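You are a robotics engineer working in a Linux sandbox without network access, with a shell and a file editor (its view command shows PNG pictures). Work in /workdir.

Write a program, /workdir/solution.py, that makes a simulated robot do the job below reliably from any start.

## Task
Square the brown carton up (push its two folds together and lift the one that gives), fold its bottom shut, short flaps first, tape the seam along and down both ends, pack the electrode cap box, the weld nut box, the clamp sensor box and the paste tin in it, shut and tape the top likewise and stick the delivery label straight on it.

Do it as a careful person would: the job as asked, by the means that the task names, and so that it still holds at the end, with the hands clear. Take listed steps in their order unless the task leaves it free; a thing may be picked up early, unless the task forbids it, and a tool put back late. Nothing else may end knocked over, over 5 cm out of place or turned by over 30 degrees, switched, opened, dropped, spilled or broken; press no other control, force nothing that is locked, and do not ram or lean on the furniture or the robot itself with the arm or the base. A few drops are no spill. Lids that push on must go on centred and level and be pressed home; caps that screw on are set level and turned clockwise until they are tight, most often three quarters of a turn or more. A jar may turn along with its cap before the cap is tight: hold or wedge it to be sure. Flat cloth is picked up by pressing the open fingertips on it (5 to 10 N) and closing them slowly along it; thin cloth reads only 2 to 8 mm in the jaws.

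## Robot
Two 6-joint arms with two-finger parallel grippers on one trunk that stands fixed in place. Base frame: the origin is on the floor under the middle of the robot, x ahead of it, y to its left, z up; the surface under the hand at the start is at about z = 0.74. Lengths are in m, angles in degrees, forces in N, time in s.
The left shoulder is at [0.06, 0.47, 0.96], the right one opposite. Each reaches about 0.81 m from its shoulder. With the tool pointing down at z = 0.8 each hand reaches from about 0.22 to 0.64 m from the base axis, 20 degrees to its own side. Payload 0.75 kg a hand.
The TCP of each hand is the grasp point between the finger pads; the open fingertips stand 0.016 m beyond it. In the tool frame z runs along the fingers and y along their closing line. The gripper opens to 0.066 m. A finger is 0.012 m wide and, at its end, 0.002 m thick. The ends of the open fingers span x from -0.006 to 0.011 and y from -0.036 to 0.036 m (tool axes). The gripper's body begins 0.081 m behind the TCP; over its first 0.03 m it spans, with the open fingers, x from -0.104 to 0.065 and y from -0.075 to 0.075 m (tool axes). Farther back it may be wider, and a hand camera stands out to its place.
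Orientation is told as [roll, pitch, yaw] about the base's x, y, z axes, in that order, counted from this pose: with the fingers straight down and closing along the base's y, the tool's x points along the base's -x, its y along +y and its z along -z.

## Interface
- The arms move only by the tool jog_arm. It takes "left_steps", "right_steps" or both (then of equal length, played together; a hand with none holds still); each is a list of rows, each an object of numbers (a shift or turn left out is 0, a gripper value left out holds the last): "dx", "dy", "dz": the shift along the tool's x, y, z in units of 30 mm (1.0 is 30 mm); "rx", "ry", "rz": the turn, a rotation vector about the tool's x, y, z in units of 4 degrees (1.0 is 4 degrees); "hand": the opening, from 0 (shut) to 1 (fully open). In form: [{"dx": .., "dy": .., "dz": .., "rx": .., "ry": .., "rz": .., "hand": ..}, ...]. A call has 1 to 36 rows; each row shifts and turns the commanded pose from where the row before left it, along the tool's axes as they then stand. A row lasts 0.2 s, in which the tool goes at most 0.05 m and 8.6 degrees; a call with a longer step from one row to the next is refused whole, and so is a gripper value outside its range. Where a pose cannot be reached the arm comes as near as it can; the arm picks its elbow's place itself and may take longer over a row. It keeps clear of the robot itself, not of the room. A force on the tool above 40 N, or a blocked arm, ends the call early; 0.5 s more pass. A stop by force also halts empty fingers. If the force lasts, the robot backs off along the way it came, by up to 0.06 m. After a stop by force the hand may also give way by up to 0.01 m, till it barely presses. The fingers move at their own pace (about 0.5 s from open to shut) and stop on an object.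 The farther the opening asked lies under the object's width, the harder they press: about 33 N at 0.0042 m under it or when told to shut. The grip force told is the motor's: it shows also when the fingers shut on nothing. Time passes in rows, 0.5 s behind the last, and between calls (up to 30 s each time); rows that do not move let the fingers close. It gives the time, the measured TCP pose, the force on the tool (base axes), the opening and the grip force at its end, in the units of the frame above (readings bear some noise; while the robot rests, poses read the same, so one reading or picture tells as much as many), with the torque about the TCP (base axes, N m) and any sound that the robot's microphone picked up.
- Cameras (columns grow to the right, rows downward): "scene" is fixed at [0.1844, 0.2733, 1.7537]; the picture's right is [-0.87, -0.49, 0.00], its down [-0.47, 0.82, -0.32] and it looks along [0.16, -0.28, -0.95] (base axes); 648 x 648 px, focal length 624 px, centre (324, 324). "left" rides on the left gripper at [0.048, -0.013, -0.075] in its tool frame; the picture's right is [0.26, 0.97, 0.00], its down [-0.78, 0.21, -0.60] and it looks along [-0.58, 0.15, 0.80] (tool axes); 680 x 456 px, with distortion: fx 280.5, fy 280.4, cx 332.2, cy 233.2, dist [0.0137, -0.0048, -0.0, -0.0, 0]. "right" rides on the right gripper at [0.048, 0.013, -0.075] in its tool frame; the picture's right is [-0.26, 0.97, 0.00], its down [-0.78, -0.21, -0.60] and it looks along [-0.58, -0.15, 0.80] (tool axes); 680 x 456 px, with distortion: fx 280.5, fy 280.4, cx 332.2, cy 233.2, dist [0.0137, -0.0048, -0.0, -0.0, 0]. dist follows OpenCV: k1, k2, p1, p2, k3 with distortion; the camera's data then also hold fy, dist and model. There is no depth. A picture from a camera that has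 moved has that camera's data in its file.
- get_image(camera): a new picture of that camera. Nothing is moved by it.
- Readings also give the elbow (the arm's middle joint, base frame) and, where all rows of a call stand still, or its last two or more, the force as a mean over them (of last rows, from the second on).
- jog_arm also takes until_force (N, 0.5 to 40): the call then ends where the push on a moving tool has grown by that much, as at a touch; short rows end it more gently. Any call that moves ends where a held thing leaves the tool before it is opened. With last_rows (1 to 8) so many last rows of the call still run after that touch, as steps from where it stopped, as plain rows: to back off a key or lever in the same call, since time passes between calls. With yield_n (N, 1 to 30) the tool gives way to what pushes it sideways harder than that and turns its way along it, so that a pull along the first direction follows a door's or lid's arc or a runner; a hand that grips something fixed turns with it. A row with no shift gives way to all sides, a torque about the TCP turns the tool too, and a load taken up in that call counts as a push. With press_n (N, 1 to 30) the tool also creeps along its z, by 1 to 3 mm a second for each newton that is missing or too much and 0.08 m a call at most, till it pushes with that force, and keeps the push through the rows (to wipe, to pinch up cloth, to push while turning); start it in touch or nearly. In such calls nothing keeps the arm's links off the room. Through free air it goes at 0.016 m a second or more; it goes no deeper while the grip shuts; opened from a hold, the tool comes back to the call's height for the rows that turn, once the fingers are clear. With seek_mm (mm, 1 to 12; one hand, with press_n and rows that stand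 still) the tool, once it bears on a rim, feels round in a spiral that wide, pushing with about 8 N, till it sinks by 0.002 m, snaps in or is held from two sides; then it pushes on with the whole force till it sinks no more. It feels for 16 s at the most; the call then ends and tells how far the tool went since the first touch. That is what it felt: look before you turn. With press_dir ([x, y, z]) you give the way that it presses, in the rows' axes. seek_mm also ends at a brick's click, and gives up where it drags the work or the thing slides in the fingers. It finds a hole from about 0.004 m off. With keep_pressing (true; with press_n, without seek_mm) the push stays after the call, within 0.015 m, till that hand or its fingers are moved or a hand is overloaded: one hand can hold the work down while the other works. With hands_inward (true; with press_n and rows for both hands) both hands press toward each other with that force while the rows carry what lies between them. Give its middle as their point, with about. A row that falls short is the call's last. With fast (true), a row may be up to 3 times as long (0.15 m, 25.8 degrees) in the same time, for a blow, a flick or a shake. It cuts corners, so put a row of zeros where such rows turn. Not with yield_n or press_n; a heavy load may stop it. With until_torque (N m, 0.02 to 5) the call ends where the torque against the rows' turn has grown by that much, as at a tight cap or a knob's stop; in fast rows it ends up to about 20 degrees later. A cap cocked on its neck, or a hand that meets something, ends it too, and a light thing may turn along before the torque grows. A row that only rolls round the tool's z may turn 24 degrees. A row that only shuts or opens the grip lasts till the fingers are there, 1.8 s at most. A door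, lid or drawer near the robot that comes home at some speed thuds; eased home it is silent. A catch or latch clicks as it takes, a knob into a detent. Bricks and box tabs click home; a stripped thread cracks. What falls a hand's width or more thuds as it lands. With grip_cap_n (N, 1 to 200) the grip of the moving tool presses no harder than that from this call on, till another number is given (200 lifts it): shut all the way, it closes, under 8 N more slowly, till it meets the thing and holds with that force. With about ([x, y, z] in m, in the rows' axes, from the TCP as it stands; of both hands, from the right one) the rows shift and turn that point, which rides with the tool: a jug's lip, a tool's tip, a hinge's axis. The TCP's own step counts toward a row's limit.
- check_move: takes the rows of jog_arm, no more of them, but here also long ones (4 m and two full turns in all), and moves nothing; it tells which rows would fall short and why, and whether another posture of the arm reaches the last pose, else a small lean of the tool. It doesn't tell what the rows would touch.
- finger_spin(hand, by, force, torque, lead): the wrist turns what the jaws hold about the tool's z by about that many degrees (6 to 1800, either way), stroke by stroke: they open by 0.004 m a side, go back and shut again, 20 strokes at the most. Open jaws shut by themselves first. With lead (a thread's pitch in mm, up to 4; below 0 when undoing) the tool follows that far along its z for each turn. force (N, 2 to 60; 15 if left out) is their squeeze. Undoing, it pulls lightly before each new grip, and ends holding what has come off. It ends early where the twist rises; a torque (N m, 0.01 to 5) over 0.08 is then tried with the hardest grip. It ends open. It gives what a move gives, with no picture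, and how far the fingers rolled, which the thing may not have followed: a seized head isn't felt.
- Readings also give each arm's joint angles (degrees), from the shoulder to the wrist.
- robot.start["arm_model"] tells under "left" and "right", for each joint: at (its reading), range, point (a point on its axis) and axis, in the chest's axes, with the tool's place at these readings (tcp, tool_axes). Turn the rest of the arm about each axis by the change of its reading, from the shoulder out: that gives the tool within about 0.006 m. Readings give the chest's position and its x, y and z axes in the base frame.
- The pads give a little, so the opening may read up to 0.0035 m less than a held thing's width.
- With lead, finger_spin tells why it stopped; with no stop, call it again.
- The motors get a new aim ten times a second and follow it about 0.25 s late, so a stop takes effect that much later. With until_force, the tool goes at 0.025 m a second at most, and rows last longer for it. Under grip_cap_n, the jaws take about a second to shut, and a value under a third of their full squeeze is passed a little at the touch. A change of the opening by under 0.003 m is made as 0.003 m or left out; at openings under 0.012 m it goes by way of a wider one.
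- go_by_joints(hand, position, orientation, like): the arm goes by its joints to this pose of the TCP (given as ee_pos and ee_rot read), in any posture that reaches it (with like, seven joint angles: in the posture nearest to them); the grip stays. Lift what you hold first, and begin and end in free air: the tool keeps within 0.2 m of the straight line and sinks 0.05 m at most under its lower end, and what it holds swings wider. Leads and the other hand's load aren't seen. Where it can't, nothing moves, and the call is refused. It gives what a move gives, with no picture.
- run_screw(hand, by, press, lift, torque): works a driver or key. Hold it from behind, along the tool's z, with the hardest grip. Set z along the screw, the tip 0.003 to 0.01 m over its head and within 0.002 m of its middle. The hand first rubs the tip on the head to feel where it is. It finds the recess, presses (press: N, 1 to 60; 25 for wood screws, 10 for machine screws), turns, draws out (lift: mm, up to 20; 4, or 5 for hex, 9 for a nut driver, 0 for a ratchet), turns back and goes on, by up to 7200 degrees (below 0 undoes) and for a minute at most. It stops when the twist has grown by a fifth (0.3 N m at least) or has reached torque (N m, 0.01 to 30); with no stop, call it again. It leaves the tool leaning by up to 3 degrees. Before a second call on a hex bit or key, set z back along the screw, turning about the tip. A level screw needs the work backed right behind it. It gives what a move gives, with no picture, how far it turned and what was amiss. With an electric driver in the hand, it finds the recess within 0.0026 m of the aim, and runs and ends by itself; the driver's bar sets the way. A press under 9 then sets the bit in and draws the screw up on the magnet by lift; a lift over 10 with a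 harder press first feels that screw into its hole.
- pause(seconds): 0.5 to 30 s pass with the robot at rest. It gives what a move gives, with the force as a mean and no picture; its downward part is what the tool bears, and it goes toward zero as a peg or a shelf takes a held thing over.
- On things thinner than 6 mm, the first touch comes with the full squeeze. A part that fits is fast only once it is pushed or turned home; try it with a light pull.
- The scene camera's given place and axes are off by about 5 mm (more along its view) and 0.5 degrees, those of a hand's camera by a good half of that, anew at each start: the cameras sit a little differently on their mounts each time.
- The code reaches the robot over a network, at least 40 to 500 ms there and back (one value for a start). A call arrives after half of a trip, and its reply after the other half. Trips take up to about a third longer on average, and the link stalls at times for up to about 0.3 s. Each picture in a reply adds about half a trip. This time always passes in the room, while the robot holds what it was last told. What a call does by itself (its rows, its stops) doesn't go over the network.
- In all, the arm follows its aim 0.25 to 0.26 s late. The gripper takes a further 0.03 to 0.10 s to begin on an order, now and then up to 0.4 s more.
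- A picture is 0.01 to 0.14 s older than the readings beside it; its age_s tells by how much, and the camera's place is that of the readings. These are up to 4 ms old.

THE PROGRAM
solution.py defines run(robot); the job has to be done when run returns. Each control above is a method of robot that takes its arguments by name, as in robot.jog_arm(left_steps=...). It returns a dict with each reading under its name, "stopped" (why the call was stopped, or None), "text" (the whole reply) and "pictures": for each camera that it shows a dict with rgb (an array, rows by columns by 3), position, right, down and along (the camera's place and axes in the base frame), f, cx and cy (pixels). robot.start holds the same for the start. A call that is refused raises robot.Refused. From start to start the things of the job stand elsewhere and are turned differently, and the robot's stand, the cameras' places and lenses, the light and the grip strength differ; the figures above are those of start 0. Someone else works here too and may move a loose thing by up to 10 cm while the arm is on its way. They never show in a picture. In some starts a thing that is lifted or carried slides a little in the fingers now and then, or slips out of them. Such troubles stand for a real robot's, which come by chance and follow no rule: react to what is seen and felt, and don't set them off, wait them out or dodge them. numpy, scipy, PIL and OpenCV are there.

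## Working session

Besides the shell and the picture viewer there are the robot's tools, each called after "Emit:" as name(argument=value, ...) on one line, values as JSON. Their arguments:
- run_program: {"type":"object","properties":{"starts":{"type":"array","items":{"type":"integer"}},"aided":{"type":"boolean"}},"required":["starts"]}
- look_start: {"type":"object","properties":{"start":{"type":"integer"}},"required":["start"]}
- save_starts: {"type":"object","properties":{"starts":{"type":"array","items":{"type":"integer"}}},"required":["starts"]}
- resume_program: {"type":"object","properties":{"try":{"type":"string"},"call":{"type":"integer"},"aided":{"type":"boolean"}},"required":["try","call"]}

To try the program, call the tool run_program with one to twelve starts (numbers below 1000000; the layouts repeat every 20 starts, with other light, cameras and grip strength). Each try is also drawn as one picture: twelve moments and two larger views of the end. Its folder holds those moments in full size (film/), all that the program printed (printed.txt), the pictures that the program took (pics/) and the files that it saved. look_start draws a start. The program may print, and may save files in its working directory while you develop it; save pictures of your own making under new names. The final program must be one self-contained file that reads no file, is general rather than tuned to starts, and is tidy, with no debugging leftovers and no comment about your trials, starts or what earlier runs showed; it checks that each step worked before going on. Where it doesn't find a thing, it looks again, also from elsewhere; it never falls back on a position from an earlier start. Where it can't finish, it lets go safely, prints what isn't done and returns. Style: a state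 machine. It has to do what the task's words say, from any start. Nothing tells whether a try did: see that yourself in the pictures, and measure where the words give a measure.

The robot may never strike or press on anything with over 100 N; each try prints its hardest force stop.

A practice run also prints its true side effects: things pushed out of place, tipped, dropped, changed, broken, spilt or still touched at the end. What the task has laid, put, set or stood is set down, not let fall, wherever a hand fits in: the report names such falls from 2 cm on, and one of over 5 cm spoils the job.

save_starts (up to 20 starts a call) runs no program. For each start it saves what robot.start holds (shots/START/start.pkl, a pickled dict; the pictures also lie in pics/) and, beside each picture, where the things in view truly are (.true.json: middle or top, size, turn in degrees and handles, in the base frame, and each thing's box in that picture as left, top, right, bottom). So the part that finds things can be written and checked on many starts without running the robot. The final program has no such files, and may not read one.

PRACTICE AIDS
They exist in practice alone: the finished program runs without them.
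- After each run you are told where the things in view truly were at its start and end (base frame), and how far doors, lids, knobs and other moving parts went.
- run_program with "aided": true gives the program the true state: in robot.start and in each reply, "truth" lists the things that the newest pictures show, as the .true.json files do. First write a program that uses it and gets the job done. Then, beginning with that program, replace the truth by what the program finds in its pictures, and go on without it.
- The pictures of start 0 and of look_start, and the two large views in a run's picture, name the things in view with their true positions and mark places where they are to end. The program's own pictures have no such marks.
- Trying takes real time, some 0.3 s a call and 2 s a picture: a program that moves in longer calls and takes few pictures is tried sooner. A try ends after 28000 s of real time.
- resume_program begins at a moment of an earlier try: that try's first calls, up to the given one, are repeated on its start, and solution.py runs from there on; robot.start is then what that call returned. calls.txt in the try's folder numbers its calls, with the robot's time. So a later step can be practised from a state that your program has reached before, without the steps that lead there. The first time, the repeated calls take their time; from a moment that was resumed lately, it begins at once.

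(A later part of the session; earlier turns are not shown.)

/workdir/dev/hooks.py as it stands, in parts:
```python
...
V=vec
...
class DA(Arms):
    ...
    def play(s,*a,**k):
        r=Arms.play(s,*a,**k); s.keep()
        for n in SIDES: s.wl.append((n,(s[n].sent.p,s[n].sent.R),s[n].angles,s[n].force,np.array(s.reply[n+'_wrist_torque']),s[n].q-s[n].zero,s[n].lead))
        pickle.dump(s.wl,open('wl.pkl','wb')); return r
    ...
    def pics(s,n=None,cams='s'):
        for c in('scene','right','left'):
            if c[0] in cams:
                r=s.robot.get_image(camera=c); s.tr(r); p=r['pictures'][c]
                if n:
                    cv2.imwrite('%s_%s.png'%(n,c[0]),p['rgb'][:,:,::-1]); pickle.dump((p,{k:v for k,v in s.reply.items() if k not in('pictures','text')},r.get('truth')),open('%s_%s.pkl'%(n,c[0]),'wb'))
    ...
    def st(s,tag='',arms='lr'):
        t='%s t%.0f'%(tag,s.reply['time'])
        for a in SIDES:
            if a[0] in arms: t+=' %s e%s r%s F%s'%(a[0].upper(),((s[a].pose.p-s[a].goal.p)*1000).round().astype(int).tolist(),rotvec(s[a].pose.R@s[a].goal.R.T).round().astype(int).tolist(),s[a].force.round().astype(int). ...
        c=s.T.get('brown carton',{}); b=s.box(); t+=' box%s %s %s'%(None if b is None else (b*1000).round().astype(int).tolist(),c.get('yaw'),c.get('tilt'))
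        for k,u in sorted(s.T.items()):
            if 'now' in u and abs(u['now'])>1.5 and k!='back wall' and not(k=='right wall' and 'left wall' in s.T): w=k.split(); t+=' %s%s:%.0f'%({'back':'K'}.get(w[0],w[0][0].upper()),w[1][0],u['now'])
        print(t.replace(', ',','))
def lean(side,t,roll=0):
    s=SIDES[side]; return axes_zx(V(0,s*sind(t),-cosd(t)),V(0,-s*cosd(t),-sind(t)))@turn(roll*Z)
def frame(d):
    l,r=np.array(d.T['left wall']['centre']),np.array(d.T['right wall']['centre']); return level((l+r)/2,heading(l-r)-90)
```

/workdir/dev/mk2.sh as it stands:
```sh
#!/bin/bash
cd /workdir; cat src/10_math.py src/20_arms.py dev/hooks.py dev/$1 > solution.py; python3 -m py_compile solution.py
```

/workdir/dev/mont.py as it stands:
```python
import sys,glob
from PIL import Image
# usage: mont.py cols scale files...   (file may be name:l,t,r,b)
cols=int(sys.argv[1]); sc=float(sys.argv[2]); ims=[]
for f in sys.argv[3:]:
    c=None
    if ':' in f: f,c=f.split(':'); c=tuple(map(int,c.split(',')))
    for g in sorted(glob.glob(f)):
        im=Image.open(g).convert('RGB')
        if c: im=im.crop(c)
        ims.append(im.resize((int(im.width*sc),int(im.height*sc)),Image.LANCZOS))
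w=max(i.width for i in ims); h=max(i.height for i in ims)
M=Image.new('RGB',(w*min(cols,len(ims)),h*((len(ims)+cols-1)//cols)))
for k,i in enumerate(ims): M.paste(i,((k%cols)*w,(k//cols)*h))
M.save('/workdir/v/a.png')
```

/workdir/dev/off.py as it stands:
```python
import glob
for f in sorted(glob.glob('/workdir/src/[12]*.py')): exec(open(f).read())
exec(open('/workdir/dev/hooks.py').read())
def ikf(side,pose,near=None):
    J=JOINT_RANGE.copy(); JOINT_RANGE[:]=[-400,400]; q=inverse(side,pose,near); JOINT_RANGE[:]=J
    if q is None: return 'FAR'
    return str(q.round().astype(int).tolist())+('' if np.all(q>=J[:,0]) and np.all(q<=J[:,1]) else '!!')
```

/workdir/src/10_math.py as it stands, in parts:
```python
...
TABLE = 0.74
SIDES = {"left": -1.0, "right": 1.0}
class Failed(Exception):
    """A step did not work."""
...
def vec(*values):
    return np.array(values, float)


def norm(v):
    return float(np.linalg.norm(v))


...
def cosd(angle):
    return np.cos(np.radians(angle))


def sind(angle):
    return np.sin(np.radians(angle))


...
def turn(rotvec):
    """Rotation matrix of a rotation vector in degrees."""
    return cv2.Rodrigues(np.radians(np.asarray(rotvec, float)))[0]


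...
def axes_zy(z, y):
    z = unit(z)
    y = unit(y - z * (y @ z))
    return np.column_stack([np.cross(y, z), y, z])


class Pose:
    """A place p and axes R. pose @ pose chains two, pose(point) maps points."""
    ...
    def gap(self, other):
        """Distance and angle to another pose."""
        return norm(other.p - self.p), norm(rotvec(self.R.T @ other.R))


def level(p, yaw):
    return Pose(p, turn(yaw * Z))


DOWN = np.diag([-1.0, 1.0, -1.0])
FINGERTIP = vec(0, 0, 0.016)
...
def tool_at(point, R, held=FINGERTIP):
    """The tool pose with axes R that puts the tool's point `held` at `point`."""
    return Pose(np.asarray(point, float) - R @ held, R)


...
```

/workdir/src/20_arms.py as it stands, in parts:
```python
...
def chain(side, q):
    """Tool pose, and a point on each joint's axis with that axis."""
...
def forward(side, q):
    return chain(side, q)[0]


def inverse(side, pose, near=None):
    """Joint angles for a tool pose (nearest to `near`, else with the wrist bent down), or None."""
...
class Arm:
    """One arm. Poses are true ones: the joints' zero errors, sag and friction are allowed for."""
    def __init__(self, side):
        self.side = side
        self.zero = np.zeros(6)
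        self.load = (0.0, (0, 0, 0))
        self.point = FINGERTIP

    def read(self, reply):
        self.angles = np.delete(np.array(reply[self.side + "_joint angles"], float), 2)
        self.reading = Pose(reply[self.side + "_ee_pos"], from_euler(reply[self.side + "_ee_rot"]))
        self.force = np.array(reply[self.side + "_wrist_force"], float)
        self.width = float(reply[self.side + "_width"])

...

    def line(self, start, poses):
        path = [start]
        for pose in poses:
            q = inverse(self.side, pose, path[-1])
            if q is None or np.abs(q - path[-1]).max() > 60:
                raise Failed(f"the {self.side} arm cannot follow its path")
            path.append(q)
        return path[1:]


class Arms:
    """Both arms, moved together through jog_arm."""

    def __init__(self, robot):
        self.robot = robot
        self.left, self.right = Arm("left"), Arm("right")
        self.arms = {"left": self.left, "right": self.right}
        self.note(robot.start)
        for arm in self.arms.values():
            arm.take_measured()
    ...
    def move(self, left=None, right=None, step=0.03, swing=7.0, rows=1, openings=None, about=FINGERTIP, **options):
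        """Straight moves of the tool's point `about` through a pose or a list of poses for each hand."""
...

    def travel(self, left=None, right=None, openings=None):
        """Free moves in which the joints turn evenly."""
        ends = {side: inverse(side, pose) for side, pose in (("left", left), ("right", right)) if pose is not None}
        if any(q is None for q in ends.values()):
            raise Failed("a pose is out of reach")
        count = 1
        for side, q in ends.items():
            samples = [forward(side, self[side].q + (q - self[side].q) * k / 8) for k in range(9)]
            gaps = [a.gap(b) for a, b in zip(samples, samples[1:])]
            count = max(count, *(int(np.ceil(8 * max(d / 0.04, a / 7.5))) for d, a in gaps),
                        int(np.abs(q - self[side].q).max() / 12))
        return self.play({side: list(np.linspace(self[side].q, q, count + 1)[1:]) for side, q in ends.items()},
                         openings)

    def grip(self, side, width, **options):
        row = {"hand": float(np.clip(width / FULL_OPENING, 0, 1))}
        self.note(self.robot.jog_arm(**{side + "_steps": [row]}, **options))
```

Emit:
resume_program(try="031_start7", call=71, aided=true)

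```text
start 7: the program ran to its end; ended at 154 s after 17 calls; force stops 2, the hardest at 44 N; side effects: spares back bottom is still touched; spares front bottom is still touched; picture: runs/033_start7/film.png
truly, at the start (base frame, m): brown carton middle [0.335, -0.165, 0.742], turned -90.0 degrees; electrode cap box middle [0.25, 0.025, 0.754], turned -2.0 degrees; brown carton inside top [0.29, -0.165, 0.828], turned -90.0 degrees; weld nut box middle [0.396, 0.162, 0.759], turned -178.0 degrees; clamp sensor box middle [0.402, 0.024, 0.757], turned 55.0 degrees; paste tin middle [0.276, 0.214, 0.758], turned 58.0 degrees; delivery label middle [0.5, 0.075, 0.815], turned -90.0 degrees; brown carton back top flap middle [0.429, -0.335, 0.752], turned to 0.0 degrees (shut 90.0, open 0.0); brown carton back wall middle [0.335, -0.335, 0.752], turned to 178.0 degrees (shut 90.0, open 0.0); leaflet middle [0.669, -0.27, 0.873], turned -90.0 degrees; brown carton front top flap middle [0.429, -0.165, 0.742], turned to 0.0 degrees (shut 90.0, open 0.0); brown carton left top flap middle [0.425, -0.13, 0.749], turned to 0.0 degrees (shut 90.0, open 0.0); brown carton left wall middle [0.335, -0.13, 0.749], turned to 2.0 degrees (shut 90.0, open 0.0); brown carton back bottom flap middle [0.241, -0.335, 0.752], turned to 0.0 degrees (shut 90.0, open 0.0); red tape gun middle [0.374, -0.566, 0.769], turned 10.0 degrees; brown carton front bottom flap middle [0.241, -0.165, 0.742], turned to 0.0 degrees (shut 90.0, open 0.0)
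truly, at the end (base frame, m): brown carton middle [0.238, -0.186, 0.896], turned -94.0 degrees; electrode cap box middle [0.25, 0.025, 0.754], turned -2.0 degrees; brown carton inside top [0.325, -0.193, 0.939], turned -94.0 degrees; weld nut box middle [0.396, 0.162, 0.759], turned -178.0 degrees; clamp sensor box middle [0.404, 0.024, 0.757], turned 56.0 degrees; paste tin middle [0.276, 0.214, 0.758], turned 58.0 degrees; delivery label middle [0.5, 0.075, 0.815], turned -90.0 degrees; brown carton back bottom flap middle [0.408, -0.199, 0.987], turned to 5.9 degrees (shut 90.0, open 0.0); brown carton front bottom flap middle [0.244, -0.187, 0.989], turned to 6.1 degrees (shut 90.0, open 0.0); brown carton back wall middle [0.412, -0.199, 0.894], turned to 90.0 degrees (shut 90.0, open 0.0); brown carton right bottom flap middle [0.32, -0.274, 0.955], turned to 70.4 degrees (shut 90.0, open 0.0); brown carton left bottom flap middle [0.332, -0.111, 0.958], turned to 67.3 degrees (shut 90.0, open 0.0); brown carton right wall middle [0.316, -0.314, 0.894], turned to 90.0 degrees (shut 90.0, open 0.0); brown carton back top flap middle [0.41, -0.198, 0.8], turned to 0.4 degrees (shut 90.0, open 0.0); brown carton front top flap middle [0.238, -0.186, 0.802], turned to 1.3 degrees (shut 90.0, open 0.0); brown carton right top flap middle [0.315, -0.313, 0.804], turned to -0.0 degrees (shut 90.0, open 0.0)
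truly, parts that move: brown carton back top flap turns from 90 (shut) to 0 (open) degrees: 0 at the start, -1.6 to 1.2 on the way, 0.4 at the end; brown carton back wall turns from 90 (shut) to 0 (open) degrees: 178 at the start, 89.9 to 178 on the way, 90 at the end; brown carton front top flap turns from 90 (shut) to 0 (open) degrees: 0 at the start, -0.1 to 4.6 on the way, 1.3 at the end; brown carton left top flap turns from 90 (shut) to 0 (open) degrees: 0 at the start, 0 to 0 on the way, 0 at the end; brown carton left wall turns from 90 (shut) to 0 (open) degrees: 2 at the start, 2 to 90.1 on the way, 89.7 at the end; brown carton back bottom flap turns from 90 (shut) to 0 (open) degrees: 0 at the start, -1.5 to 6.2 on the way, 5.9 at the end; brown carton front bottom flap turns from 90 (shut) to 0 (open) degrees: 0 at the start, -1.5 to 6.6 on the way, 6.1 at the end; brown carton left bottom flap turns from 90 (shut) to 0 (open) degrees: 67.3 at the start, 67.1 to 67.3 on the way, 67.3 at the end
[ 0.3325 -0.191   0.876 ]
before t136 L e[-3,0,3] r[0,0,0] F[-1,-1,5] R e[0,0,1] r[0,0,0] F[3,1,4] box[324,-196,876] -82.0 90 Lb:67 Lw:88 Rb:70
10 t138 L e[-7,0,0] r[0,0,-1] F[-9,14,2] R e[-1,-2,-2] r[0,0,0] F[21,5,-2] box[332,-197,878] -85.0 89 Kb:6 Fb:6 Lb:67 Lw:90 Rb:70
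20 t139 L e[-23,-5,1] r[0,0,-2] F[-12,17,3] R e[5,-7,-3] r[0,0,-1] F[23,3,-1] box[325,-202,876] -85.0 90 Kb:6 Fb:6 Ft:2 Lb:67 Lw:90 Rb:70
30 t140 L e[-41,-10,4] r[0,0,-4] F[-15,15,5] R e[9,-10,1] r[0,0,-2] F[26,2,2] box[318,-206,876] -85.0 90 Kb:6 Fb:7 Ft:5 Lb:67 Lw:90 Rb:70
  NOTE stopped in row 3 (left hand): the arm was blocked (hand on something outside); the commanded pose is now the measured one
45 t142 L e[0,0,0] r[0,0,0] F[0,4,-1] R e[0,0,0] r[0,0,0] F[-3,-1,-1] box[310,-208,876] -86.0 90 Kb:6 Fb:4 Lb:67 Lw:90 Rb:70
  NOTE stopped in row 5 (left hand): the arm was blocked (hand on something outside); the commanded pose is now the measured one
60 t144 L e[0,0,0] r[0,0,0] F[3,-16,2] R e[0,0,0] r[0,0,0] F[-9,-3,-1] box[306,-211,876] -85.0 90 Kb:6 Kt:-2 Fb:5 Ft:2 Lb:67 Lw:90 Rb:70
  NOTE stopped in row 6 (left hand): the arm was blocked (hand on something outside); the commanded pose is now the measured one
75 t146 L e[0,0,0] r[0,0,0] F[0,-5,0] R e[0,0,0] r[0,0,0] F[-9,-2,-2] box[302,-212,876] -86.0 90 Kb:6 Fb:5 Ft:3 Lb:67 Lw:90 Rb:70
  NOTE stopped in row 6 (right hand): the force on the tool passed its limit at 44 N (the readings are from after the stop); the commanded pose is now the measured one
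90 t148 L e[0,0,0] r[0,0,0] F[3,-20,4] R e[0,0,0] r[0,0,0] F[-9,-1,0] box[300,-212,876] -86.0 90 Kb:6 Fb:5 Ft:3 Lb:67 Lw:90 Rb:70
  NOTE stopped in row 5 (right hand): the force on the tool passed its limit at 40 N (the readings are from after the stop); the commanded pose is now the measured one
back t154 L e[-23,-6,11] r[-1,0,-2] F[0,-19,-2] R e[6,-5,7] r[0,-1,-2] F[-8,-2,-3] box[324,-192,895] -94.0 91 Kb:6 Fb:6 Lb:67 Rb:70 Rw:90
```

```bash
cd /workdir; cat > dev/e14.py <<'E'
def run(robot):
    d=DA(robot,7,31)
    d.pics(); B=frame(d); print(B.p)
    R=turn(8*Y)@turn(180*Z)@DOWN
    def hold(z): return B@tool_at(V(-0.005,0,0.047+z),R)
    d.move(left=d.left.goal+V(-0.05,0.08,0.0))
    d.travel(right=hold(0.13),openings={'right':0.066}); d.move(right=hold(0.03)); d.pics('a','sr')
    for z in (0.02,0.015,0.01,0.005,0,-0.005,-0.01,-0.015,-0.02):
        if d.move(right=hold(z),step=0.004): break
        d.st('%s w%.4f'%(z,d.right.width),'r')
    d.pics('b','sr')
E
dev/mk2.sh e14.py; python3 - <<'E'
exec(open('/workdir/dev/off.py').read())
B=level((0.3325,-0.191,0.876),3); R=turn(8*Y)@turn(180*Z)@DOWN
for z in (0.13,0): print(ikf('right',B@tool_at(V(-0.005,0,0.047+z),R)))
E
```

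```text
[43, 10, 76, 5, 100, -139]
[43, 13, 97, 5, 76, -141]
```

Emit:
resume_program(try="031_start7", call=71, aided=true)

```text
start 7: the program ran to its end; ended at 152 s after 17 calls; force stops 0; side effects: spares left bottom is still touched; spares right bottom is still touched; spares front bottom is still touched; picture: runs/034_start7/film.png
truly, at the start (base frame, m): brown carton middle [0.335, -0.165, 0.742], turned -90.0 degrees; electrode cap box middle [0.25, 0.025, 0.754], turned -2.0 degrees; brown carton inside top [0.29, -0.165, 0.828], turned -90.0 degrees; weld nut box middle [0.396, 0.162, 0.759], turned -178.0 degrees; clamp sensor box middle [0.402, 0.024, 0.757], turned 55.0 degrees; paste tin middle [0.276, 0.214, 0.758], turned 58.0 degrees; delivery label middle [0.5, 0.075, 0.815], turned -90.0 degrees; brown carton back top flap middle [0.429, -0.335, 0.752], turned to 0.0 degrees (shut 90.0, open 0.0); brown carton back wall middle [0.335, -0.335, 0.752], turned to 178.0 degrees (shut 90.0, open 0.0); leaflet middle [0.669, -0.27, 0.873], turned -90.0 degrees; brown carton front top flap middle [0.429, -0.165, 0.742], turned to 0.0 degrees (shut 90.0, open 0.0); brown carton left top flap middle [0.425, -0.13, 0.749], turned to 0.0 degrees (shut 90.0, open 0.0); brown carton left wall middle [0.335, -0.13, 0.749], turned to 2.0 degrees (shut 90.0, open 0.0); brown carton back bottom flap middle [0.241, -0.335, 0.752], turned to 0.0 degrees (shut 90.0, open 0.0); red tape gun middle [0.374, -0.566, 0.769], turned 10.0 degrees; brown carton front bottom flap middle [0.241, -0.165, 0.742], turned to 0.0 degrees (shut 90.0, open 0.0)
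truly, at the end (base frame, m): brown carton middle [0.248, -0.202, 0.891], turned -83.0 degrees; electrode cap box middle [0.25, 0.025, 0.754], turned -2.0 degrees; brown carton inside top [0.333, -0.185, 0.936], turned -83.0 degrees; weld nut box middle [0.396, 0.162, 0.759], turned -178.0 degrees; clamp sensor box middle [0.404, 0.024, 0.757], turned 56.0 degrees; paste tin middle [0.276, 0.214, 0.758], turned 58.0 degrees; delivery label middle [0.5, 0.075, 0.815], turned -90.0 degrees; brown carton right bottom flap middle [0.344, -0.269, 0.934], turned to 111.4 degrees (shut 90.0, open 0.0); brown carton left bottom flap middle [0.323, -0.11, 0.923], turned to 95.6 degrees (shut 90.0, open 0.0); brown carton back wall middle [0.42, -0.184, 0.892], turned to 91.0 degrees (shut 90.0, open 0.0); brown carton front bottom flap middle [0.245, -0.189, 0.984], turned to -1.0 degrees (shut 90.0, open 0.0); brown carton back bottom flap middle [0.42, -0.17, 0.985], turned to -1.4 degrees (shut 90.0, open 0.0); brown carton right wall middle [0.349, -0.313, 0.909], turned to 89.0 degrees (shut 90.0, open 0.0); brown carton left wall middle [0.319, -0.073, 0.875], turned to 89.0 degrees (shut 90.0, open 0.0); brown carton front top flap middle [0.249, -0.215, 0.799], turned to -0.2 degrees (shut 90.0, open 0.0); brown carton right top flap middle [0.35, -0.325, 0.82], turned to -0.0 degrees (shut 90.0, open 0.0)
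truly, parts that move: brown carton back top flap turns from 90 (shut) to 0 (open) degrees: 0 at the start, 0 to 1.1 on the way, 1.1 at the end; brown carton back wall turns from 90 (shut) to 0 (open) degrees: 178 at the start, 90.9 to 178 on the way, 91 at the end; brown carton front top flap turns from 90 (shut) to 0 (open) degrees: 0 at the start, -1.6 to 0.2 on the way, -0.2 at the end; brown carton left top flap turns from 90 (shut) to 0 (open) degrees: 0 at the start, 0 to 0 on the way, 0 at the end; brown carton left wall turns from 90 (shut) to 0 (open) degrees: 2 at the start, 2 to 89.1 on the way, 89 at the end; brown carton back bottom flap turns from 90 (shut) to 0 (open) degrees: 0 at the start, -1.5 to 0 on the way, -1.4 at the end; brown carton front bottom flap turns from 90 (shut) to 0 (open) degrees: 0 at the start, -1.4 to 0 on the way, -1 at the end; brown carton left bottom flap turns from 90 (shut) to 0 (open) degrees: 67.3 at the start, 67.2 to 95.6 on the way, 95.6 at the end
[ 0.3325 -0.191   0.876 ]
0.02 w0.0660 t141 R e[-1,0,1] r[0,0,0] F[2,2,5] box[332,-191,876] -87.0 90 Lb:67 Lw:88 Rb:71
0.015 w0.0659 t142 R e[-1,0,0] r[0,0,0] F[2,3,6] box[332,-192,876] -87.0 90 Lb:67 Lw:88 Rb:74
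0.01 w0.0645 t143 R e[-1,0,3] r[0,-1,0] F[1,2,9] box[332,-192,876] -87.0 90 Lb:69 Lw:88 Rb:76
0.005 w0.0628 t145 R e[0,1,5] r[0,-1,0] F[1,1,11] box[333,-192,876] -87.0 90 Lb:70 Lw:88 Rb:78
0 w0.0611 t146 R e[1,1,7] r[1,-1,0] F[1,0,14] box[334,-192,876] -87.0 90 Lb:73 Lw:88 Rb:80
-0.005 w0.0588 t147 R e[2,0,6] r[1,-1,0] F[0,-1,15] box[336,-192,876] -87.0 90 Lb:76 Lw:88 Rb:84
-0.01 w0.0575 t148 R e[2,0,8] r[1,-1,0] F[1,0,15] box[336,-192,876] -87.0 90 Ft:-2 Lb:79 Lw:88 Rb:86
-0.015 w0.0560 t150 R e[3,0,6] r[1,-1,0] F[2,0,9] box[336,-192,876] -87.0 90 Ft:-2 Lb:84 Lw:88 Rb:91
-0.02 w0.0642 t151 R e[0,0,3] r[0,0,1] F[3,1,10] box[334,-192,892] -83.0 90 Lb:96 Lw:89 Rb:111
```

```bash
cd /workdir; cat > dev/e14.py <<'E'
def run(robot):
    d=DA(robot,7,31)
    d.pics(); B=frame(d); print(B.p)
    R=turn(15*Y)@turn(180*Z)@DOWN
    def hold(z): return B@tool_at(V(-0.012,0,0.047+z),R)
    def fl(n,a,r=0.062,off=0.004):
        s=SIDES[n]
        p=V(s*0.087,-s*0.045*(n=='left'),0.0505)+r*V(-s*sind(a),0,cosd(a))+off*V(s*cosd(a),0,sind(a))
        return B@tool_at(p,turn(np.interp(a,[0,90],[35,25])*Z)@lean(n,np.interp(a,[0,90],[65,55])))
    def arc(n,a0,a1,f):
        A=np.linspace(a0,a1,int(abs(a1-a0)/6)+2)[1:]
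        d.move(**{n:[fl(n,a) for a in A]},pushes={n:B.R@V(-SIDES[n]*cosd(a1),0,-sind(a1))*f})
    d.move(left=d.left.goal+V(-0.05,0.05,0.03))
    d.travel(right=hold(0.13),openings={'right':0.066}); d.travel(left=fl('left',0,0.08,0.04)); d.move(right=hold(0.02))
    for a in (70,75,80,85,90):
        w=0.066-2*0.086*(sind(a)-sind(65))
        if d.move(right=hold(0.086*cosd(a)-0.021),rows=3,openings={'right':w}): break
        d.st('%s w%.4f/%.4f'%(a,d.right.width,w),'r')
    d.pics('a','sr')
    d.move(left=fl('left',0,off=0.01),step=0.01)
    for a0,a1 in ((0,10),(10,20),(20,35),(35,50)): arc('left',a0,a1,5); d.st(a1)
    d.pics('b','sr')
    d.grip('right',0.02); d.st('closed')
    d.move(right=hold(0.12)+V(0.03,-0.02,0)); d.st('out')
    arc('left',50,90,6); d.st(90)
    d.travel(right=fl('right',0,0.11,0.02),openings={'right':0}); d.move(right=fl('right',0,off=0.01),step=0.01); d.st('pre')
    for a0,a1 in ((0,20),(20,35),(35,50),(50,70),(70,90)): arc('right',a0,a1,5); d.st(a1)
    d.pics('c','sr')
    arc('right',90,25,0); arc('left',90,25,0); d.st('rest')
E
dev/mk2.sh e14.py; python3 - <<'E'
exec(open('/workdir/dev/off.py').read())
B=level((0.3325,-0.191,0.876),3); R=turn(15*Y)@turn(180*Z)@DOWN
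def hold(z): return B@tool_at(V(-0.012,0,0.047+z),R)
def fl(n,a,r=0.062,off=0.004):
        s=SIDES[n]
        p=V(s*0.087,-s*0.045*(n=='left'),0.0505)+r*V(-s*sind(a),0,cosd(a))+off*V(s*cosd(a),0,sind(a))
        return B@tool_at(p,turn(np.interp(a,[0,90],[35,25])*Z)@lean(n,np.interp(a,[0,90],[65,55])))
print(ikf('right',hold(.13)),ikf('right',hold(.12)+V(0.03,-0.02,0)),ikf('right',fl('right',0,.11,.02)),[ikf('left',fl('left',a)) for a in (0,30,60,90)])
E
```

```text
[42, 13, 73, 10, 106, -140] [37, 15, 72, 9, 106, -145] [15, 35, 64, 60, 107, -108] ['[83, 28, 85, -79, 28, 92]', '[77, 28, 83, -67, 21, 77]', '[73, 30, 82, -51, 16, 58]', '[71, 33, 81, -33, 13, 37]']
```

Emit:
resume_program(try="031_start7", call=71, aided=true)

```text
start 7: the program ran to its end; ended at 181 s after 33 calls; force stops 2, the hardest at 43 N; side effects: spares is still touched; spares back bottom is still touched; picture: runs/035_start7/film.png
truly, at the start (base frame, m): brown carton middle [0.335, -0.165, 0.742], turned -90.0 degrees; electrode cap box middle [0.25, 0.025, 0.754], turned -2.0 degrees; brown carton inside top [0.29, -0.165, 0.828], turned -90.0 degrees; weld nut box middle [0.396, 0.162, 0.759], turned -178.0 degrees; clamp sensor box middle [0.402, 0.024, 0.757], turned 55.0 degrees; paste tin middle [0.276, 0.214, 0.758], turned 58.0 degrees; delivery label middle [0.5, 0.075, 0.815], turned -90.0 degrees; brown carton back top flap middle [0.429, -0.335, 0.752], turned to 0.0 degrees (shut 90.0, open 0.0); brown carton back wall middle [0.335, -0.335, 0.752], turned to 178.0 degrees (shut 90.0, open 0.0); leaflet middle [0.669, -0.27, 0.873], turned -90.0 degrees; brown carton front top flap middle [0.429, -0.165, 0.742], turned to 0.0 degrees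 (shut 90.0, open 0.0); brown carton left top flap middle [0.425, -0.13, 0.749], turned to 0.0 degrees (shut 90.0, open 0.0); brown carton left wall middle [0.335, -0.13, 0.749], turned to 2.0 degrees (shut 90.0, open 0.0); brown carton back bottom flap middle [0.241, -0.335, 0.752], turned to 0.0 degrees (shut 90.0, open 0.0); red tape gun middle [0.374, -0.566, 0.769], turned 10.0 degrees; brown carton front bottom flap middle [0.241, -0.165, 0.742], turned to 0.0 degrees (shut 90.0, open 0.0)
truly, at the end (base frame, m): brown carton middle [0.199, -0.247, 0.876], turned -78.0 degrees; brown carton inside top [0.284, -0.23, 0.921], turned -78.0 degrees; weld nut box middle [0.396, 0.162, 0.759], turned -178.0 degrees; clamp sensor box middle [0.404, 0.024, 0.757], turned 56.0 degrees; paste tin middle [0.276, 0.214, 0.758], turned 58.0 degrees; delivery label middle [0.5, 0.075, 0.815], turned -90.0 degrees; brown carton back bottom flap middle [0.359, -0.208, 0.969], turned to 12.1 degrees (shut 90.0, open 0.0); brown carton left bottom flap middle [0.269, -0.148, 0.916], turned to 99.5 degrees (shut 90.0, open 0.0); brown carton back wall middle [0.368, -0.206, 0.876], turned to 87.8 degrees (shut 90.0, open 0.0); brown carton front bottom flap middle [0.198, -0.247, 0.97], turned to -1.4 degrees (shut 90.0, open 0.0); brown carton left wall middle [0.259, -0.107, 0.876], turned to 92.2 degrees (shut 90.0, open 0.0); brown carton right bottom flap middle [0.298, -0.306, 0.937], turned to 70.7 degrees (shut 90.0, open 0.0); brown carton right wall middle [0.308, -0.346, 0.876], turned to 92.2 degrees (shut 90.0, open 0.0); brown carton back top flap middle [0.37, -0.205, 0.783], turned to -2.4 degrees (shut 90.0, open 0.0); leaflet middle [0.669, -0.27, 0.873],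 turned -90.0 degrees; label feeder middle [0.526, 0.075, 0.777], turned -90.0 degrees
truly, parts that move: brown carton back top flap turns from 90 (shut) to 0 (open) degrees: 0 at the start, -6.4 to 3.3 on the way, -2.4 at the end; brown carton back wall turns from 90 (shut) to 0 (open) degrees: 178 at the start, 87.6 to 178 on the way, 87.8 at the end; brown carton front top flap turns from 90 (shut) to 0 (open) degrees: 0 at the start, 0 to 7.6 on the way, 6.7 at the end; brown carton left top flap turns from 90 (shut) to 0 (open) degrees: 0 at the start, 0 to 0 on the way, 0 at the end; brown carton left wall turns from 90 (shut) to 0 (open) degrees: 2 at the start, 2 to 92.3 on the way, 92.2 at the end; brown carton back bottom flap turns from 90 (shut) to 0 (open) degrees: 0 at the start, -2.1 to 14.3 on the way, 12.1 at the end; brown carton front bottom flap turns from 90 (shut) to 0 (open) degrees: 0 at the start, -1.7 to 0 on the way, -1.4 at the end; brown carton left bottom flap turns from 90 (shut) to 0 (open) degrees: 67.3 at the start, 66.9 to 104.7 on the way, 99.5 at the end
] F[2,2,18] box[304,-224,877] -70.0 90 Kb:-2 Lb:83 Lw:88 Rb:70
80 w0.0526/0.0525 t146 R e[2,2,8] r[1,-2,2] F[2,2,14] box[302,-224,876] -72.0 90 Fb:-2 Lb:91 Lw:89 Rb:70
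85 w0.0495/0.0505 t148 R e[4,3,13] r[2,-2,2] F[4,2,22] box[302,-224,876] -72.0 90 Kt:2 Fb:-2 Lb:92 Lw:90 Rb:70
90 w0.0493/0.0499 t149 R e[6,4,19] r[2,-3,2] F[3,2,28] box[305,-224,876] -72.0 90 Kt:3 Fb:-2 Lb:93 Lw:90 Rb:70
10 t153 L e[32,12,0] r[0,0,3] F[-3,9,0] R e[7,4,18] r[2,-3,2] F[3,2,27] box[305,-224,876] -72.0 90 Kt:3 Lb:93 Lw:90 Rb:70
20 t154 L e[29,12,-3] r[0,0,3] F[-2,10,2] R e[7,4,18] r[2,-3,2] F[3,1,28] box[305,-224,876] -72.0 90 Kt:3 Lb:93 Lw:90 Rb:70
35 t156 L e[25,12,-7] r[1,0,3] F[-4,11,1] R e[7,4,18] r[3,-3,2] F[3,1,28] box[305,-224,876] -72.0 90 Kt:3 Lb:93 Lw:90 Rb:70
50 t157 L e[20,11,-8] r[1,0,2] F[-4,11,3] R e[6,4,18] r[2,-3,2] F[3,1,28] box[305,-224,876] -72.0 90 Kt:3 Lb:93 Lw:90 Rb:70
closed t160 L e[20,10,-9] r[1,0,2] F[-3,10,2] R e[7,4,18] r[2,-3,2] F[1,0,28] box[305,-224,876] -72.0 90 Kt:3 Lb:93 Lw:90 Rb:70
out t162 L e[20,10,-9] r[1,0,2] F[-3,9,1] R e[-2,-1,-1] r[0,0,0] F[-11,-8,-6] box[302,-224,876] -73.0 90 Lb:67 Lw:89 Rb:70
90 t164 L e[0,3,-10] r[1,0,0] F[-4,10,4] R e[-2,-1,0] r[0,0,0] F[-9,-7,-5] box[302,-224,876] -73.0 90 Lb:105 Lw:89 Rb:70
pre t168 L e[0,2,-9] r[1,1,0] F[-1,4,4] R e[0,0,1] r[0,0,0] F[2,1,4] box[302,-224,876] -73.0 90 Lb:105 Lw:89 Rb:70
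20 t170 L e[0,2,-10] r[1,1,0] F[-2,4,4] R e[-7,2,-1] r[0,0,1] F[16,3,1] box[298,-224,876] -75.0 90 Kb:2 Lb:104 Lw:91 Rb:70
35 t171 L e[0,2,-10] r[1,1,0] F[-1,3,5] R e[-4,0,2] r[-1,0,0] F[14,2,5] box[292,-224,876] -77.0 90 Kb:6 Ft:2 Lb:104 Lw:92 Rb:70
50 t173 L e[0,2,-10] r[1,1,0] F[-1,4,4] R e[-2,-3,8] r[-1,1,-1] F[12,0,13] box[287,-224,876] -77.0 90 Kb:13 Kt:-4 Ft:4 Lb:104 Lw:92 Rb:70
70 t174 L e[0,2,-10] r[1,1,0] F[-1,4,4] R e[12,-7,23] r[0,-1,-4] F[23,0,32] box[283,-226,876] -78.0 90 Kb:14 Kt:-6 Ft:8 Lb:104 Lw:92 Rb:71
  NOTE stopped in row 2 (right hand): the force on the tool passed its limit at 40 N (the readings are from after the stop); the commanded pose is now the measured one
90 t176 L e[0,0,0] r[0,0,0] F[-1,4,0] R e[0,0,0] r[0,0,0] F[-1,1,2] box[284,-226,876] -78.0 90 Kb:14 Kt:-5 Ft:7 Lb:104 Lw:92 Rb:71
  NOTE stopped in row 4 (right hand): the force on the tool passed its limit at 43 N (the readings are from after the stop); the commanded pose is now the measured one
rest t181 L e[0,-1,13] r[-1,-1,0] F[4,-16,-3] R e[1,0,0] r[0,0,0] F[1,-2,2] box[284,-226,876] -78.0 90 Kb:12 Kt:-2 Lb:100 Lw:92 Rb:71
```

```bash
cd /workdir; head -4 runs/035_start7/printed.txt; ls runs/035_start7/film; python3 dev/mont.py 4 0.62 'runs/035_start7/film/0[0-7]*'
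```

```text
[ 0.3325 -0.191   0.876 ]
70 w0.0600/0.0603 t143 R e[1,1,5] r[1,-1,0] F[4,2,13] box[303,-224,877] -70.0 90 Lb:82 Lw:88 Rb:70
75 w0.0558/0.0557 t145 R e[2,2,10] r[1,-2,0] F[2,2,18] box[304,-224,877] -70.0 90 Kb:-2 Lb:83 Lw:88 Rb:70
80 w0.0526/0.0525 t146 R e[2,2,8] r[1,-2,2] F[2,2,14] box[302,-224,876] -72.0 90 Fb:-2 Lb:91 Lw:89 Rb:70
00_130s.png
01_132s.png
02_140s.png
03_140s.png
04_149s.png
05_149s.png
06_157s.png
07_166s.png
08_176s.png
09_176s.png
10_176s.png
11_181s.png
```

View /workdir/v/a.png

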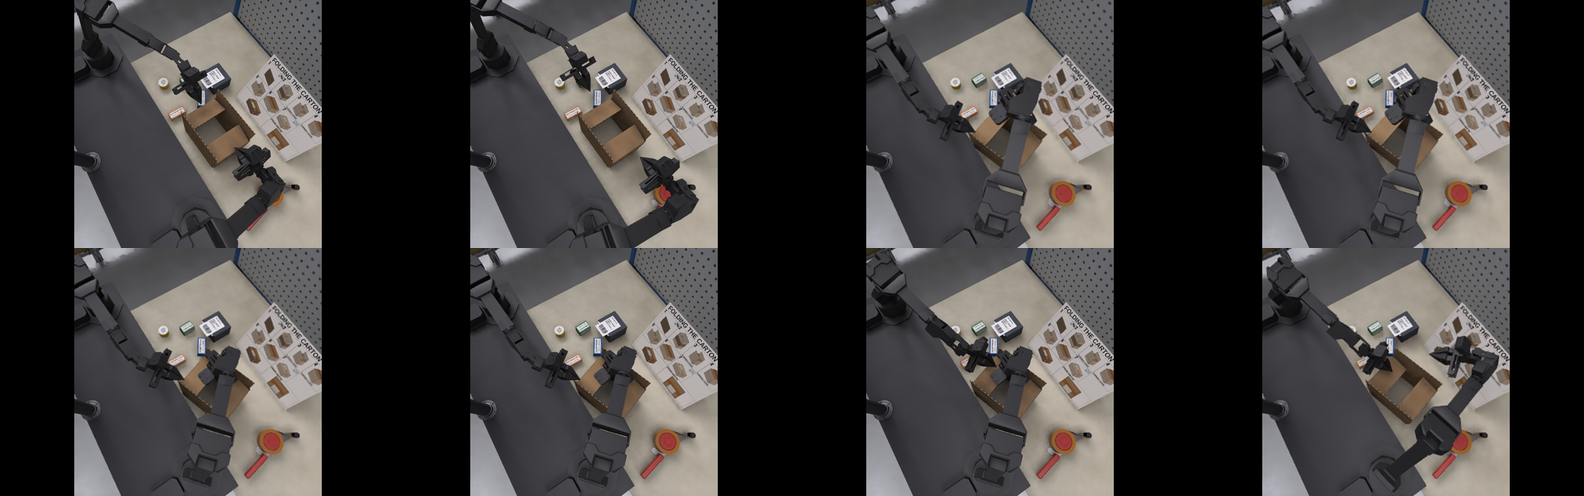

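```bash
cd /workdir; cat > src/15_solids.py <<'E'


# ---------------------------------------------------------------- solids

class Solid:
    """A block with its middle and axes at `pose`."""

    def __init__(self, pose, size):
        self.pose = pose
        self.size = np.array(size, float)

    def moved(self, pose):
        return Solid(pose @ self.pose, self.size)

    def skin(self, spacing):
        """Points spread over its faces."""
        ticks = [np.linspace(-0.5, 0.5, int(np.ceil(length / spacing)) + 1) for length in self.size]
        grid = np.stack(np.meshgrid(*ticks), -1).reshape(-1, 3)
        return self.pose(grid[np.abs(grid).max(1) > 0.499] * self.size)


def span(xs, ys, zs):
    low, high = np.sort([xs, ys, zs]).T
    return Solid(Pose((low + high) / 2), high - low)


class Crowd:
    """Solids gathered for quick tests of distance."""

    def __init__(self, solids):
        self.middles = np.array([s.pose.p for s in solids]).reshape(-1, 3)
        self.axes = np.array([s.pose.R for s in solids]).reshape(-1, 3, 3)
        self.halves = np.array([s.size / 2 for s in solids]).reshape(-1, 1, 3)

    def distance(self, points, horizon=0.06):
        """The least distance from the points to a solid: below zero inside one, and `horizon` at the most."""
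        middle = points.mean(0)
        radius = np.linalg.norm(points - middle, axis=1).max()
        near = self.distances(middle[None], slice(None))[:, 0] < radius + horizon
        return min(horizon, float(self.distances(points, near).min())) if near.any() else horizon

    def distances(self, points, chosen):
        over = np.abs((points - self.middles[chosen, None]) @ self.axes[chosen]) - self.halves[chosen]
        return np.linalg.norm(np.maximum(over, 0), axis=2) + np.minimum(over.max(2), 0)


WRIST_PARTS = [span((-0.026, 0.026), (-0.075, 0.075), (-0.112, -0.081)),
               span((0.026, 0.066), (-0.03, 0.03), (-0.112, -0.078)),
               span((-0.107, -0.026), (-0.022, 0.022), (-0.13, -0.081)),
               span((-0.045, 0.035), (-0.036, 0.036), (-0.22, -0.112))]
WRIST_SKIN = np.vstack([part.skin(0.02) for part in WRIST_PARTS])
FINGER_SKIN = np.array([(x * (1 + 22 * back), y * (0.003 + 0.38 * back), 0.016 - back)
                        for back in np.linspace(0, 0.09, 8) for x in (-0.006, 0.009) for y in (0, 1)])
FOREARM_PART = span((-0.032, 0.032), (-0.036, 0.036), (-0.33, 0))
FOREARM_SKIN = FOREARM_PART.skin(0.04)
FURNITURE = [span((-0.5, 1.2), (-1.2, 1.2), (0.5, TABLE)), span((-0.5, 0.165), (-0.7, 0.7), (0.5, 0.835))]


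def hand_skin(width):
    finger = FINGER_SKIN + Y * width / 2
    return np.vstack([WRIST_SKIN, finger, finger * (1, -1, 1)])


def hand_solids(width):
    return WRIST_PARTS + [span((-0.012, 0.016), (-width / 2 - 0.014, width / 2 + 0.014), (-0.025, 0.016)),
                          span((-0.018, 0.026), (-width / 2 - 0.034, width / 2 + 0.034), (-0.081, -0.025))]


# ---------------------------------------------------------------- the carton's shape

LENGTH, WIDTH, HEIGHT, CARD = 0.24, 0.17, 0.101, 0.004
WALLS = ("front", "right", "back", "left")
HINGE = {"front": 0.0505, "back": 0.0505, "left": 0.047, "right": 0.047}
FLAP = {"front": 0.087, "back": 0.087, "left": 0.086, "right": 0.086}
HALF_LENGTH, HALF_WIDTH, HALF_HEIGHT = LENGTH / 2 + CARD, WIDTH / 2 + CARD, HEIGHT / 2 + CARD / 2


class Carton:
    """The carton in its own axes: x across, y along its length, z through its open ends.

    `spread` is the angle between the front and the left wall: 0 when flat, 90 when square.
    `flaps[end, wall]` is the angle of a flap, 0 when open and 90 when shut; `end` is 1 at +z, else -1.
    """

    def __init__(self, pose, spread=90.0, flaps=None):
        self.pose = pose
        self.spread = spread
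        self.flaps = dict(flaps or {(end, wall): 0.0 for end in (1, -1) for wall in WALLS})

    def changed(self, pose=None, spread=None, **upper):
        flaps = {**self.flaps, **{(1, wall): angle for wall, angle in upper.items()}}
        return Carton(pose or self.pose, self.spread if spread is None else spread, flaps)

    def fold(self, name):
        """A fold between two walls, named by the wall that follows it."""
        across = WIDTH / 2 * vec(sind(self.spread), -cosd(self.spread), 0)
        x, y = {"front": (-1, 1), "right": (-1, -1), "back": (1, -1), "left": (1, 1)}[name]
        return x * across + y * LENGTH / 2 * Y

    def wall(self, name):
        """The middle of a wall; x points out of the carton."""
        start, end = self.fold(name), self.fold(WALLS[(WALLS.index(name) + 1) % 4])
        R = axes_zy(Z, end - start)
        return self.pose @ Pose((start + end) / 2 + R[:, 0] * CARD / 2, R)

    def flap(self, end, name, angle=None):
        """The middle of a flap's crease; x points out of its outer face and z toward its free edge."""
        angle = self.flaps[end, name] if angle is None else angle
        return self.wall(name) @ Pose(R=np.diag([1.0, end, end])) @ Pose(HINGE[name] * Z, turn(-angle * Y))

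    def panels(self):
        panels = {}
        for name in WALLS:
            long = name in ("front", "back")
            panels[name] = Solid(self.wall(name), (CARD, LENGTH if long else WIDTH, HEIGHT))
            for end in (1, -1):
                panels[end, name] = Solid(self.flap(end, name) @ Pose(FLAP[name] / 2 * Z),
                                          (CARD, LENGTH if long else WIDTH - 0.006, FLAP[name]))
        return panels

    def solids(self):
        return list(self.panels().values())
E
python3 - <<'E'
s=open('/workdir/src/20_arms.py').read()
a=s.index("    def travel(self"); b=s.index("    def grip(self")
s=s[:a]+'''    def travel(self, side, goal, things, width=None, margin=0.025):
        """A free move to a pose or to joint angles, round the things and the other arm."""
        arm = self[side]
        end = inverse(side, goal) if isinstance(goal, Pose) else goal
        if end is None:
            raise Failed(f"a pose is out of the {side} arm's reach")
        widest = max(arm.width, width or 0)
        stops = find_route(arm, end, Crowd(things + FURNITURE + self[other(side)].solids()), widest, margin)
        path = [q for a, b in zip(stops, stops[1:]) for q in joint_steps(side, a, b, 0.04, 7.5)]
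        if self.play({side: path}, None if width is None else {side: width}):
            raise Failed(f"the {side} arm met something on its way")

'''+s[b:]
s=s.replace('''class Arms:
''','''def other(side):
    return "left" if side == "right" else "right"


def joint_steps(side, start, end, step, swing):
    """Even steps of the joints, in each of which the tool goes and turns no more than so much."""
    samples = [forward(side, q) for q in np.linspace(start, end, 7)]
    count = max(6 * max(d / step, a / swing) for d, a in (a.gap(b) for a, b in zip(samples, samples[1:])))
    count = max(count, np.abs(end - start).max() / (1.6 * swing), 1)
    return list(np.linspace(start, end, int(np.ceil(count)) + 1)[1:])


def find_route(arm, end, crowd, width, margin):
    """Joint angles, from where the arm is to `end`, between which it moves clear of the crowd."""
    side, start = arm.side, arm.q
    ends = [(forward(side, q)(FINGERTIP), arm.clearance(q, crowd, width)) for q in (start, end)]

    def free(a, b):
        steps = joint_steps(side, a, b, 0.015, 5.0)
        for q in steps[::-4] + steps:
            tip = forward(side, q)(FINGERTIP)
            needed = min(margin, *(gap - 0.003 + 0.1 * norm(tip - at) for at, gap in ends))
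            if arm.clearance(q, crowd, width) < needed:
                return False
        return True

    if free(start, end):
        return [start, end]
    chance = np.random.default_rng(0)

    def aside(q):
        for _ in range(20):
            pose = forward(side, q)
            shift = chance.uniform(0, 0.12) * Z - chance.uniform(0, 0.08) * pose.R[:, 2] + chance.normal(0, 0.03, 3)
            found = inverse(side, pose + shift, q)
            if found is not None:
                return found
        return q - chance.uniform(3, 15) * np.eye(6)[1]

    def cost(route):
        return sum(norm((b - a) * (1, 1, 1, 0.4, 0.4, 0.25)) for a, b in zip(route, route[1:]))

    for stops in (1, 2, 3):
        routes = [[start] + [aside(start + (end - start) * part) for part in parts] + [end]
                  for parts in np.sort(np.clip(chance.uniform(-0.4, 1.4, (40 * stops, stops)), 0, 1))]
        for route in sorted(routes, key=cost):
            if all(free(a, b) for a, b in zip(route, route[1:])):
                return route
    raise Failed(f"the {side} arm finds no free way")


class Arms:
''')
s=s.replace('''        self.point = FINGERTIP
''','''        self.point = FINGERTIP
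        self.carried = []
''')
s=s.replace('''    def line(self''','''    def frames(self, q):
        tool, points, axes = chain(self.side, q)
        return tool, Pose(points[3], axes_zy(points[3] - points[2], axes[4]))

    def solids(self, q=None, width=None):
        tool, forearm = self.frames(self.q if q is None else q)
        parts = hand_solids(self.width if width is None else width) + self.carried
        return [part.moved(tool) for part in parts] + [FOREARM_PART.moved(forearm)]

    def clearance(self, q, crowd, width):
        tool, forearm = self.frames(q)
        return min(crowd.distance(tool(hand_skin(width))), crowd.distance(forearm(FOREARM_SKIN)),
                   *(crowd.distance(tool(part.skin(0.02))) for part in self.carried))

    def line(self''')
open('/workdir/src/20_arms.py','w').write(s)
E
sed -i 's#cat src/10_math.py src/20_arms.py#cat src/10_math.py src/15_solids.py src/20_arms.py#' dev/mk2.sh
cat >> dev/hooks.py <<'E'
def tcarton(d,end='bottom'):
    "upright carton from truth"
    B=frame(d); T=d.T; fl={}
    for e,nm in ((1,end),(-1,'top' if end=='bottom' else 'bottom')):
        for w in WALLS:
            w2=w if end=='bottom' or w in('left','right') else {'front':'back','back':'front'}[w]
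            fl[e,w]=T.get('%s %s flap'%(w2,nm),{}).get('now',d.mem.get('fl',{}).get((nm,w2),0)); d.mem.setdefault('fl',{})[nm,w2]=fl[e,w]
    sp=T['left wall']['now']
    return Carton(B,sp if end=='bottom' else 180-sp,fl)
def tthings():
    t=[Solid(level(c,y),s) for c,s,y in (((.25,.025,.754),(.088,.04,.028),-2),((.396,.162,.759),(.07,.048,.038),2),((.404,.024,.757),(.095,.045,.034),56),((.276,.214,.758),(.056,.056,.037),0),((.51,.075,.778),(.15,.118,.076),0))]
    G=level((.285,-.599,.74),10)
    return t+[span((-.06,.25),(-.045,.085),(0,.056)).moved(G),span((.57,.8),(-.55,0),(.74,.85)),span((.66,.8),(-.55,0),(.74,1.0))]
E
python3 - <<'E'
exec(open('/workdir/dev/off.py').read())
import time
c=Carton(level((0.3325,-0.191,0.876),3),87.7).changed(left=67,right=71)
for k,s in c.panels().items(): print(k,s.pose.p)
a=Arm('left'); a.width=0; a.q=inverse('left',tool_at(V(.32,-.03,1.015),lean('left',57)))
cr=Crowd(c.solids()+tthings()+FURNITURE); t=time.time(); print(a.clearance(a.q,cr,0),len(hand_skin(0)),time.time()-t)
t=time.time(); print(np.array(find_route(a,inverse('left',c.pose@tool_at(V(-.127,.045,.13),turn(35*Z)@lean('left',65))),cr,0,0.025)),time.time()-t)
E
```

```text
front [ 0.2455 -0.1921  0.876 ]
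(1, 'front') [ 0.2455 -0.1921  0.97  ]
(-1, 'front') [ 0.2455 -0.1921  0.782 ]
right [ 0.3388 -0.3128  0.876 ]
(1, 'right') [ 0.3383 -0.2722  0.937 ]
(-1, 'right') [ 0.3388 -0.3128  0.786 ]
back [ 0.4195 -0.1899  0.876 ]
(1, 'back') [ 0.4195 -0.1899  0.97  ]
(-1, 'back') [ 0.4195 -0.1899  0.782 ]
left [ 0.3262 -0.0692  0.876 ]
(1, 'left') [ 0.3267 -0.1087  0.9398]
(-1, 'left') [ 0.3262 -0.0692  0.786 ]
0.06 412 0.00046515464782714844
[[ 50.8049  13.859   96.476   61.7464  36.9913 -80.0135]
 [ 82.33     4.7834  84.798  -32.2103  52.3071  35.6067]
 [ 87.2141  26.5376  83.807  -75.1237  32.7334  89.0835]] 0.07279205322265625
```

```bash
cd /workdir; python3 - <<'E'
s=open('dev/e14.py').read()
s=s.replace("    d.move(left=d.left.goal+V(-0.05,0.05,0.03))\n","    W=lambda: tcarton(d).solids()+tthings()\n")
s=s.replace("d.travel(right=hold(0.13),openings={'right':0.066}); d.travel(left=fl('left',0,0.08,0.04)); d.move(right=hold(0.02))","d.travel('left',fl('left',0,0.062,0.04),W()); d.travel('right',hold(0.07),W(),0.066); d.move(right=hold(0.02))")
s=s.replace("d.move(right=hold(0.12)+V(0.03,-0.02,0))","d.move(right=hold(0.06)+V(0.015,0,0))")
s=s.replace("d.travel(right=fl('right',0,0.11,0.02),openings={'right':0})","d.travel('right',fl('right',0,off=0.03),W(),0)")
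open('dev/e14.py','w').write(s)
E
dev/mk2.sh e14.py
```

```text
(no output)
```

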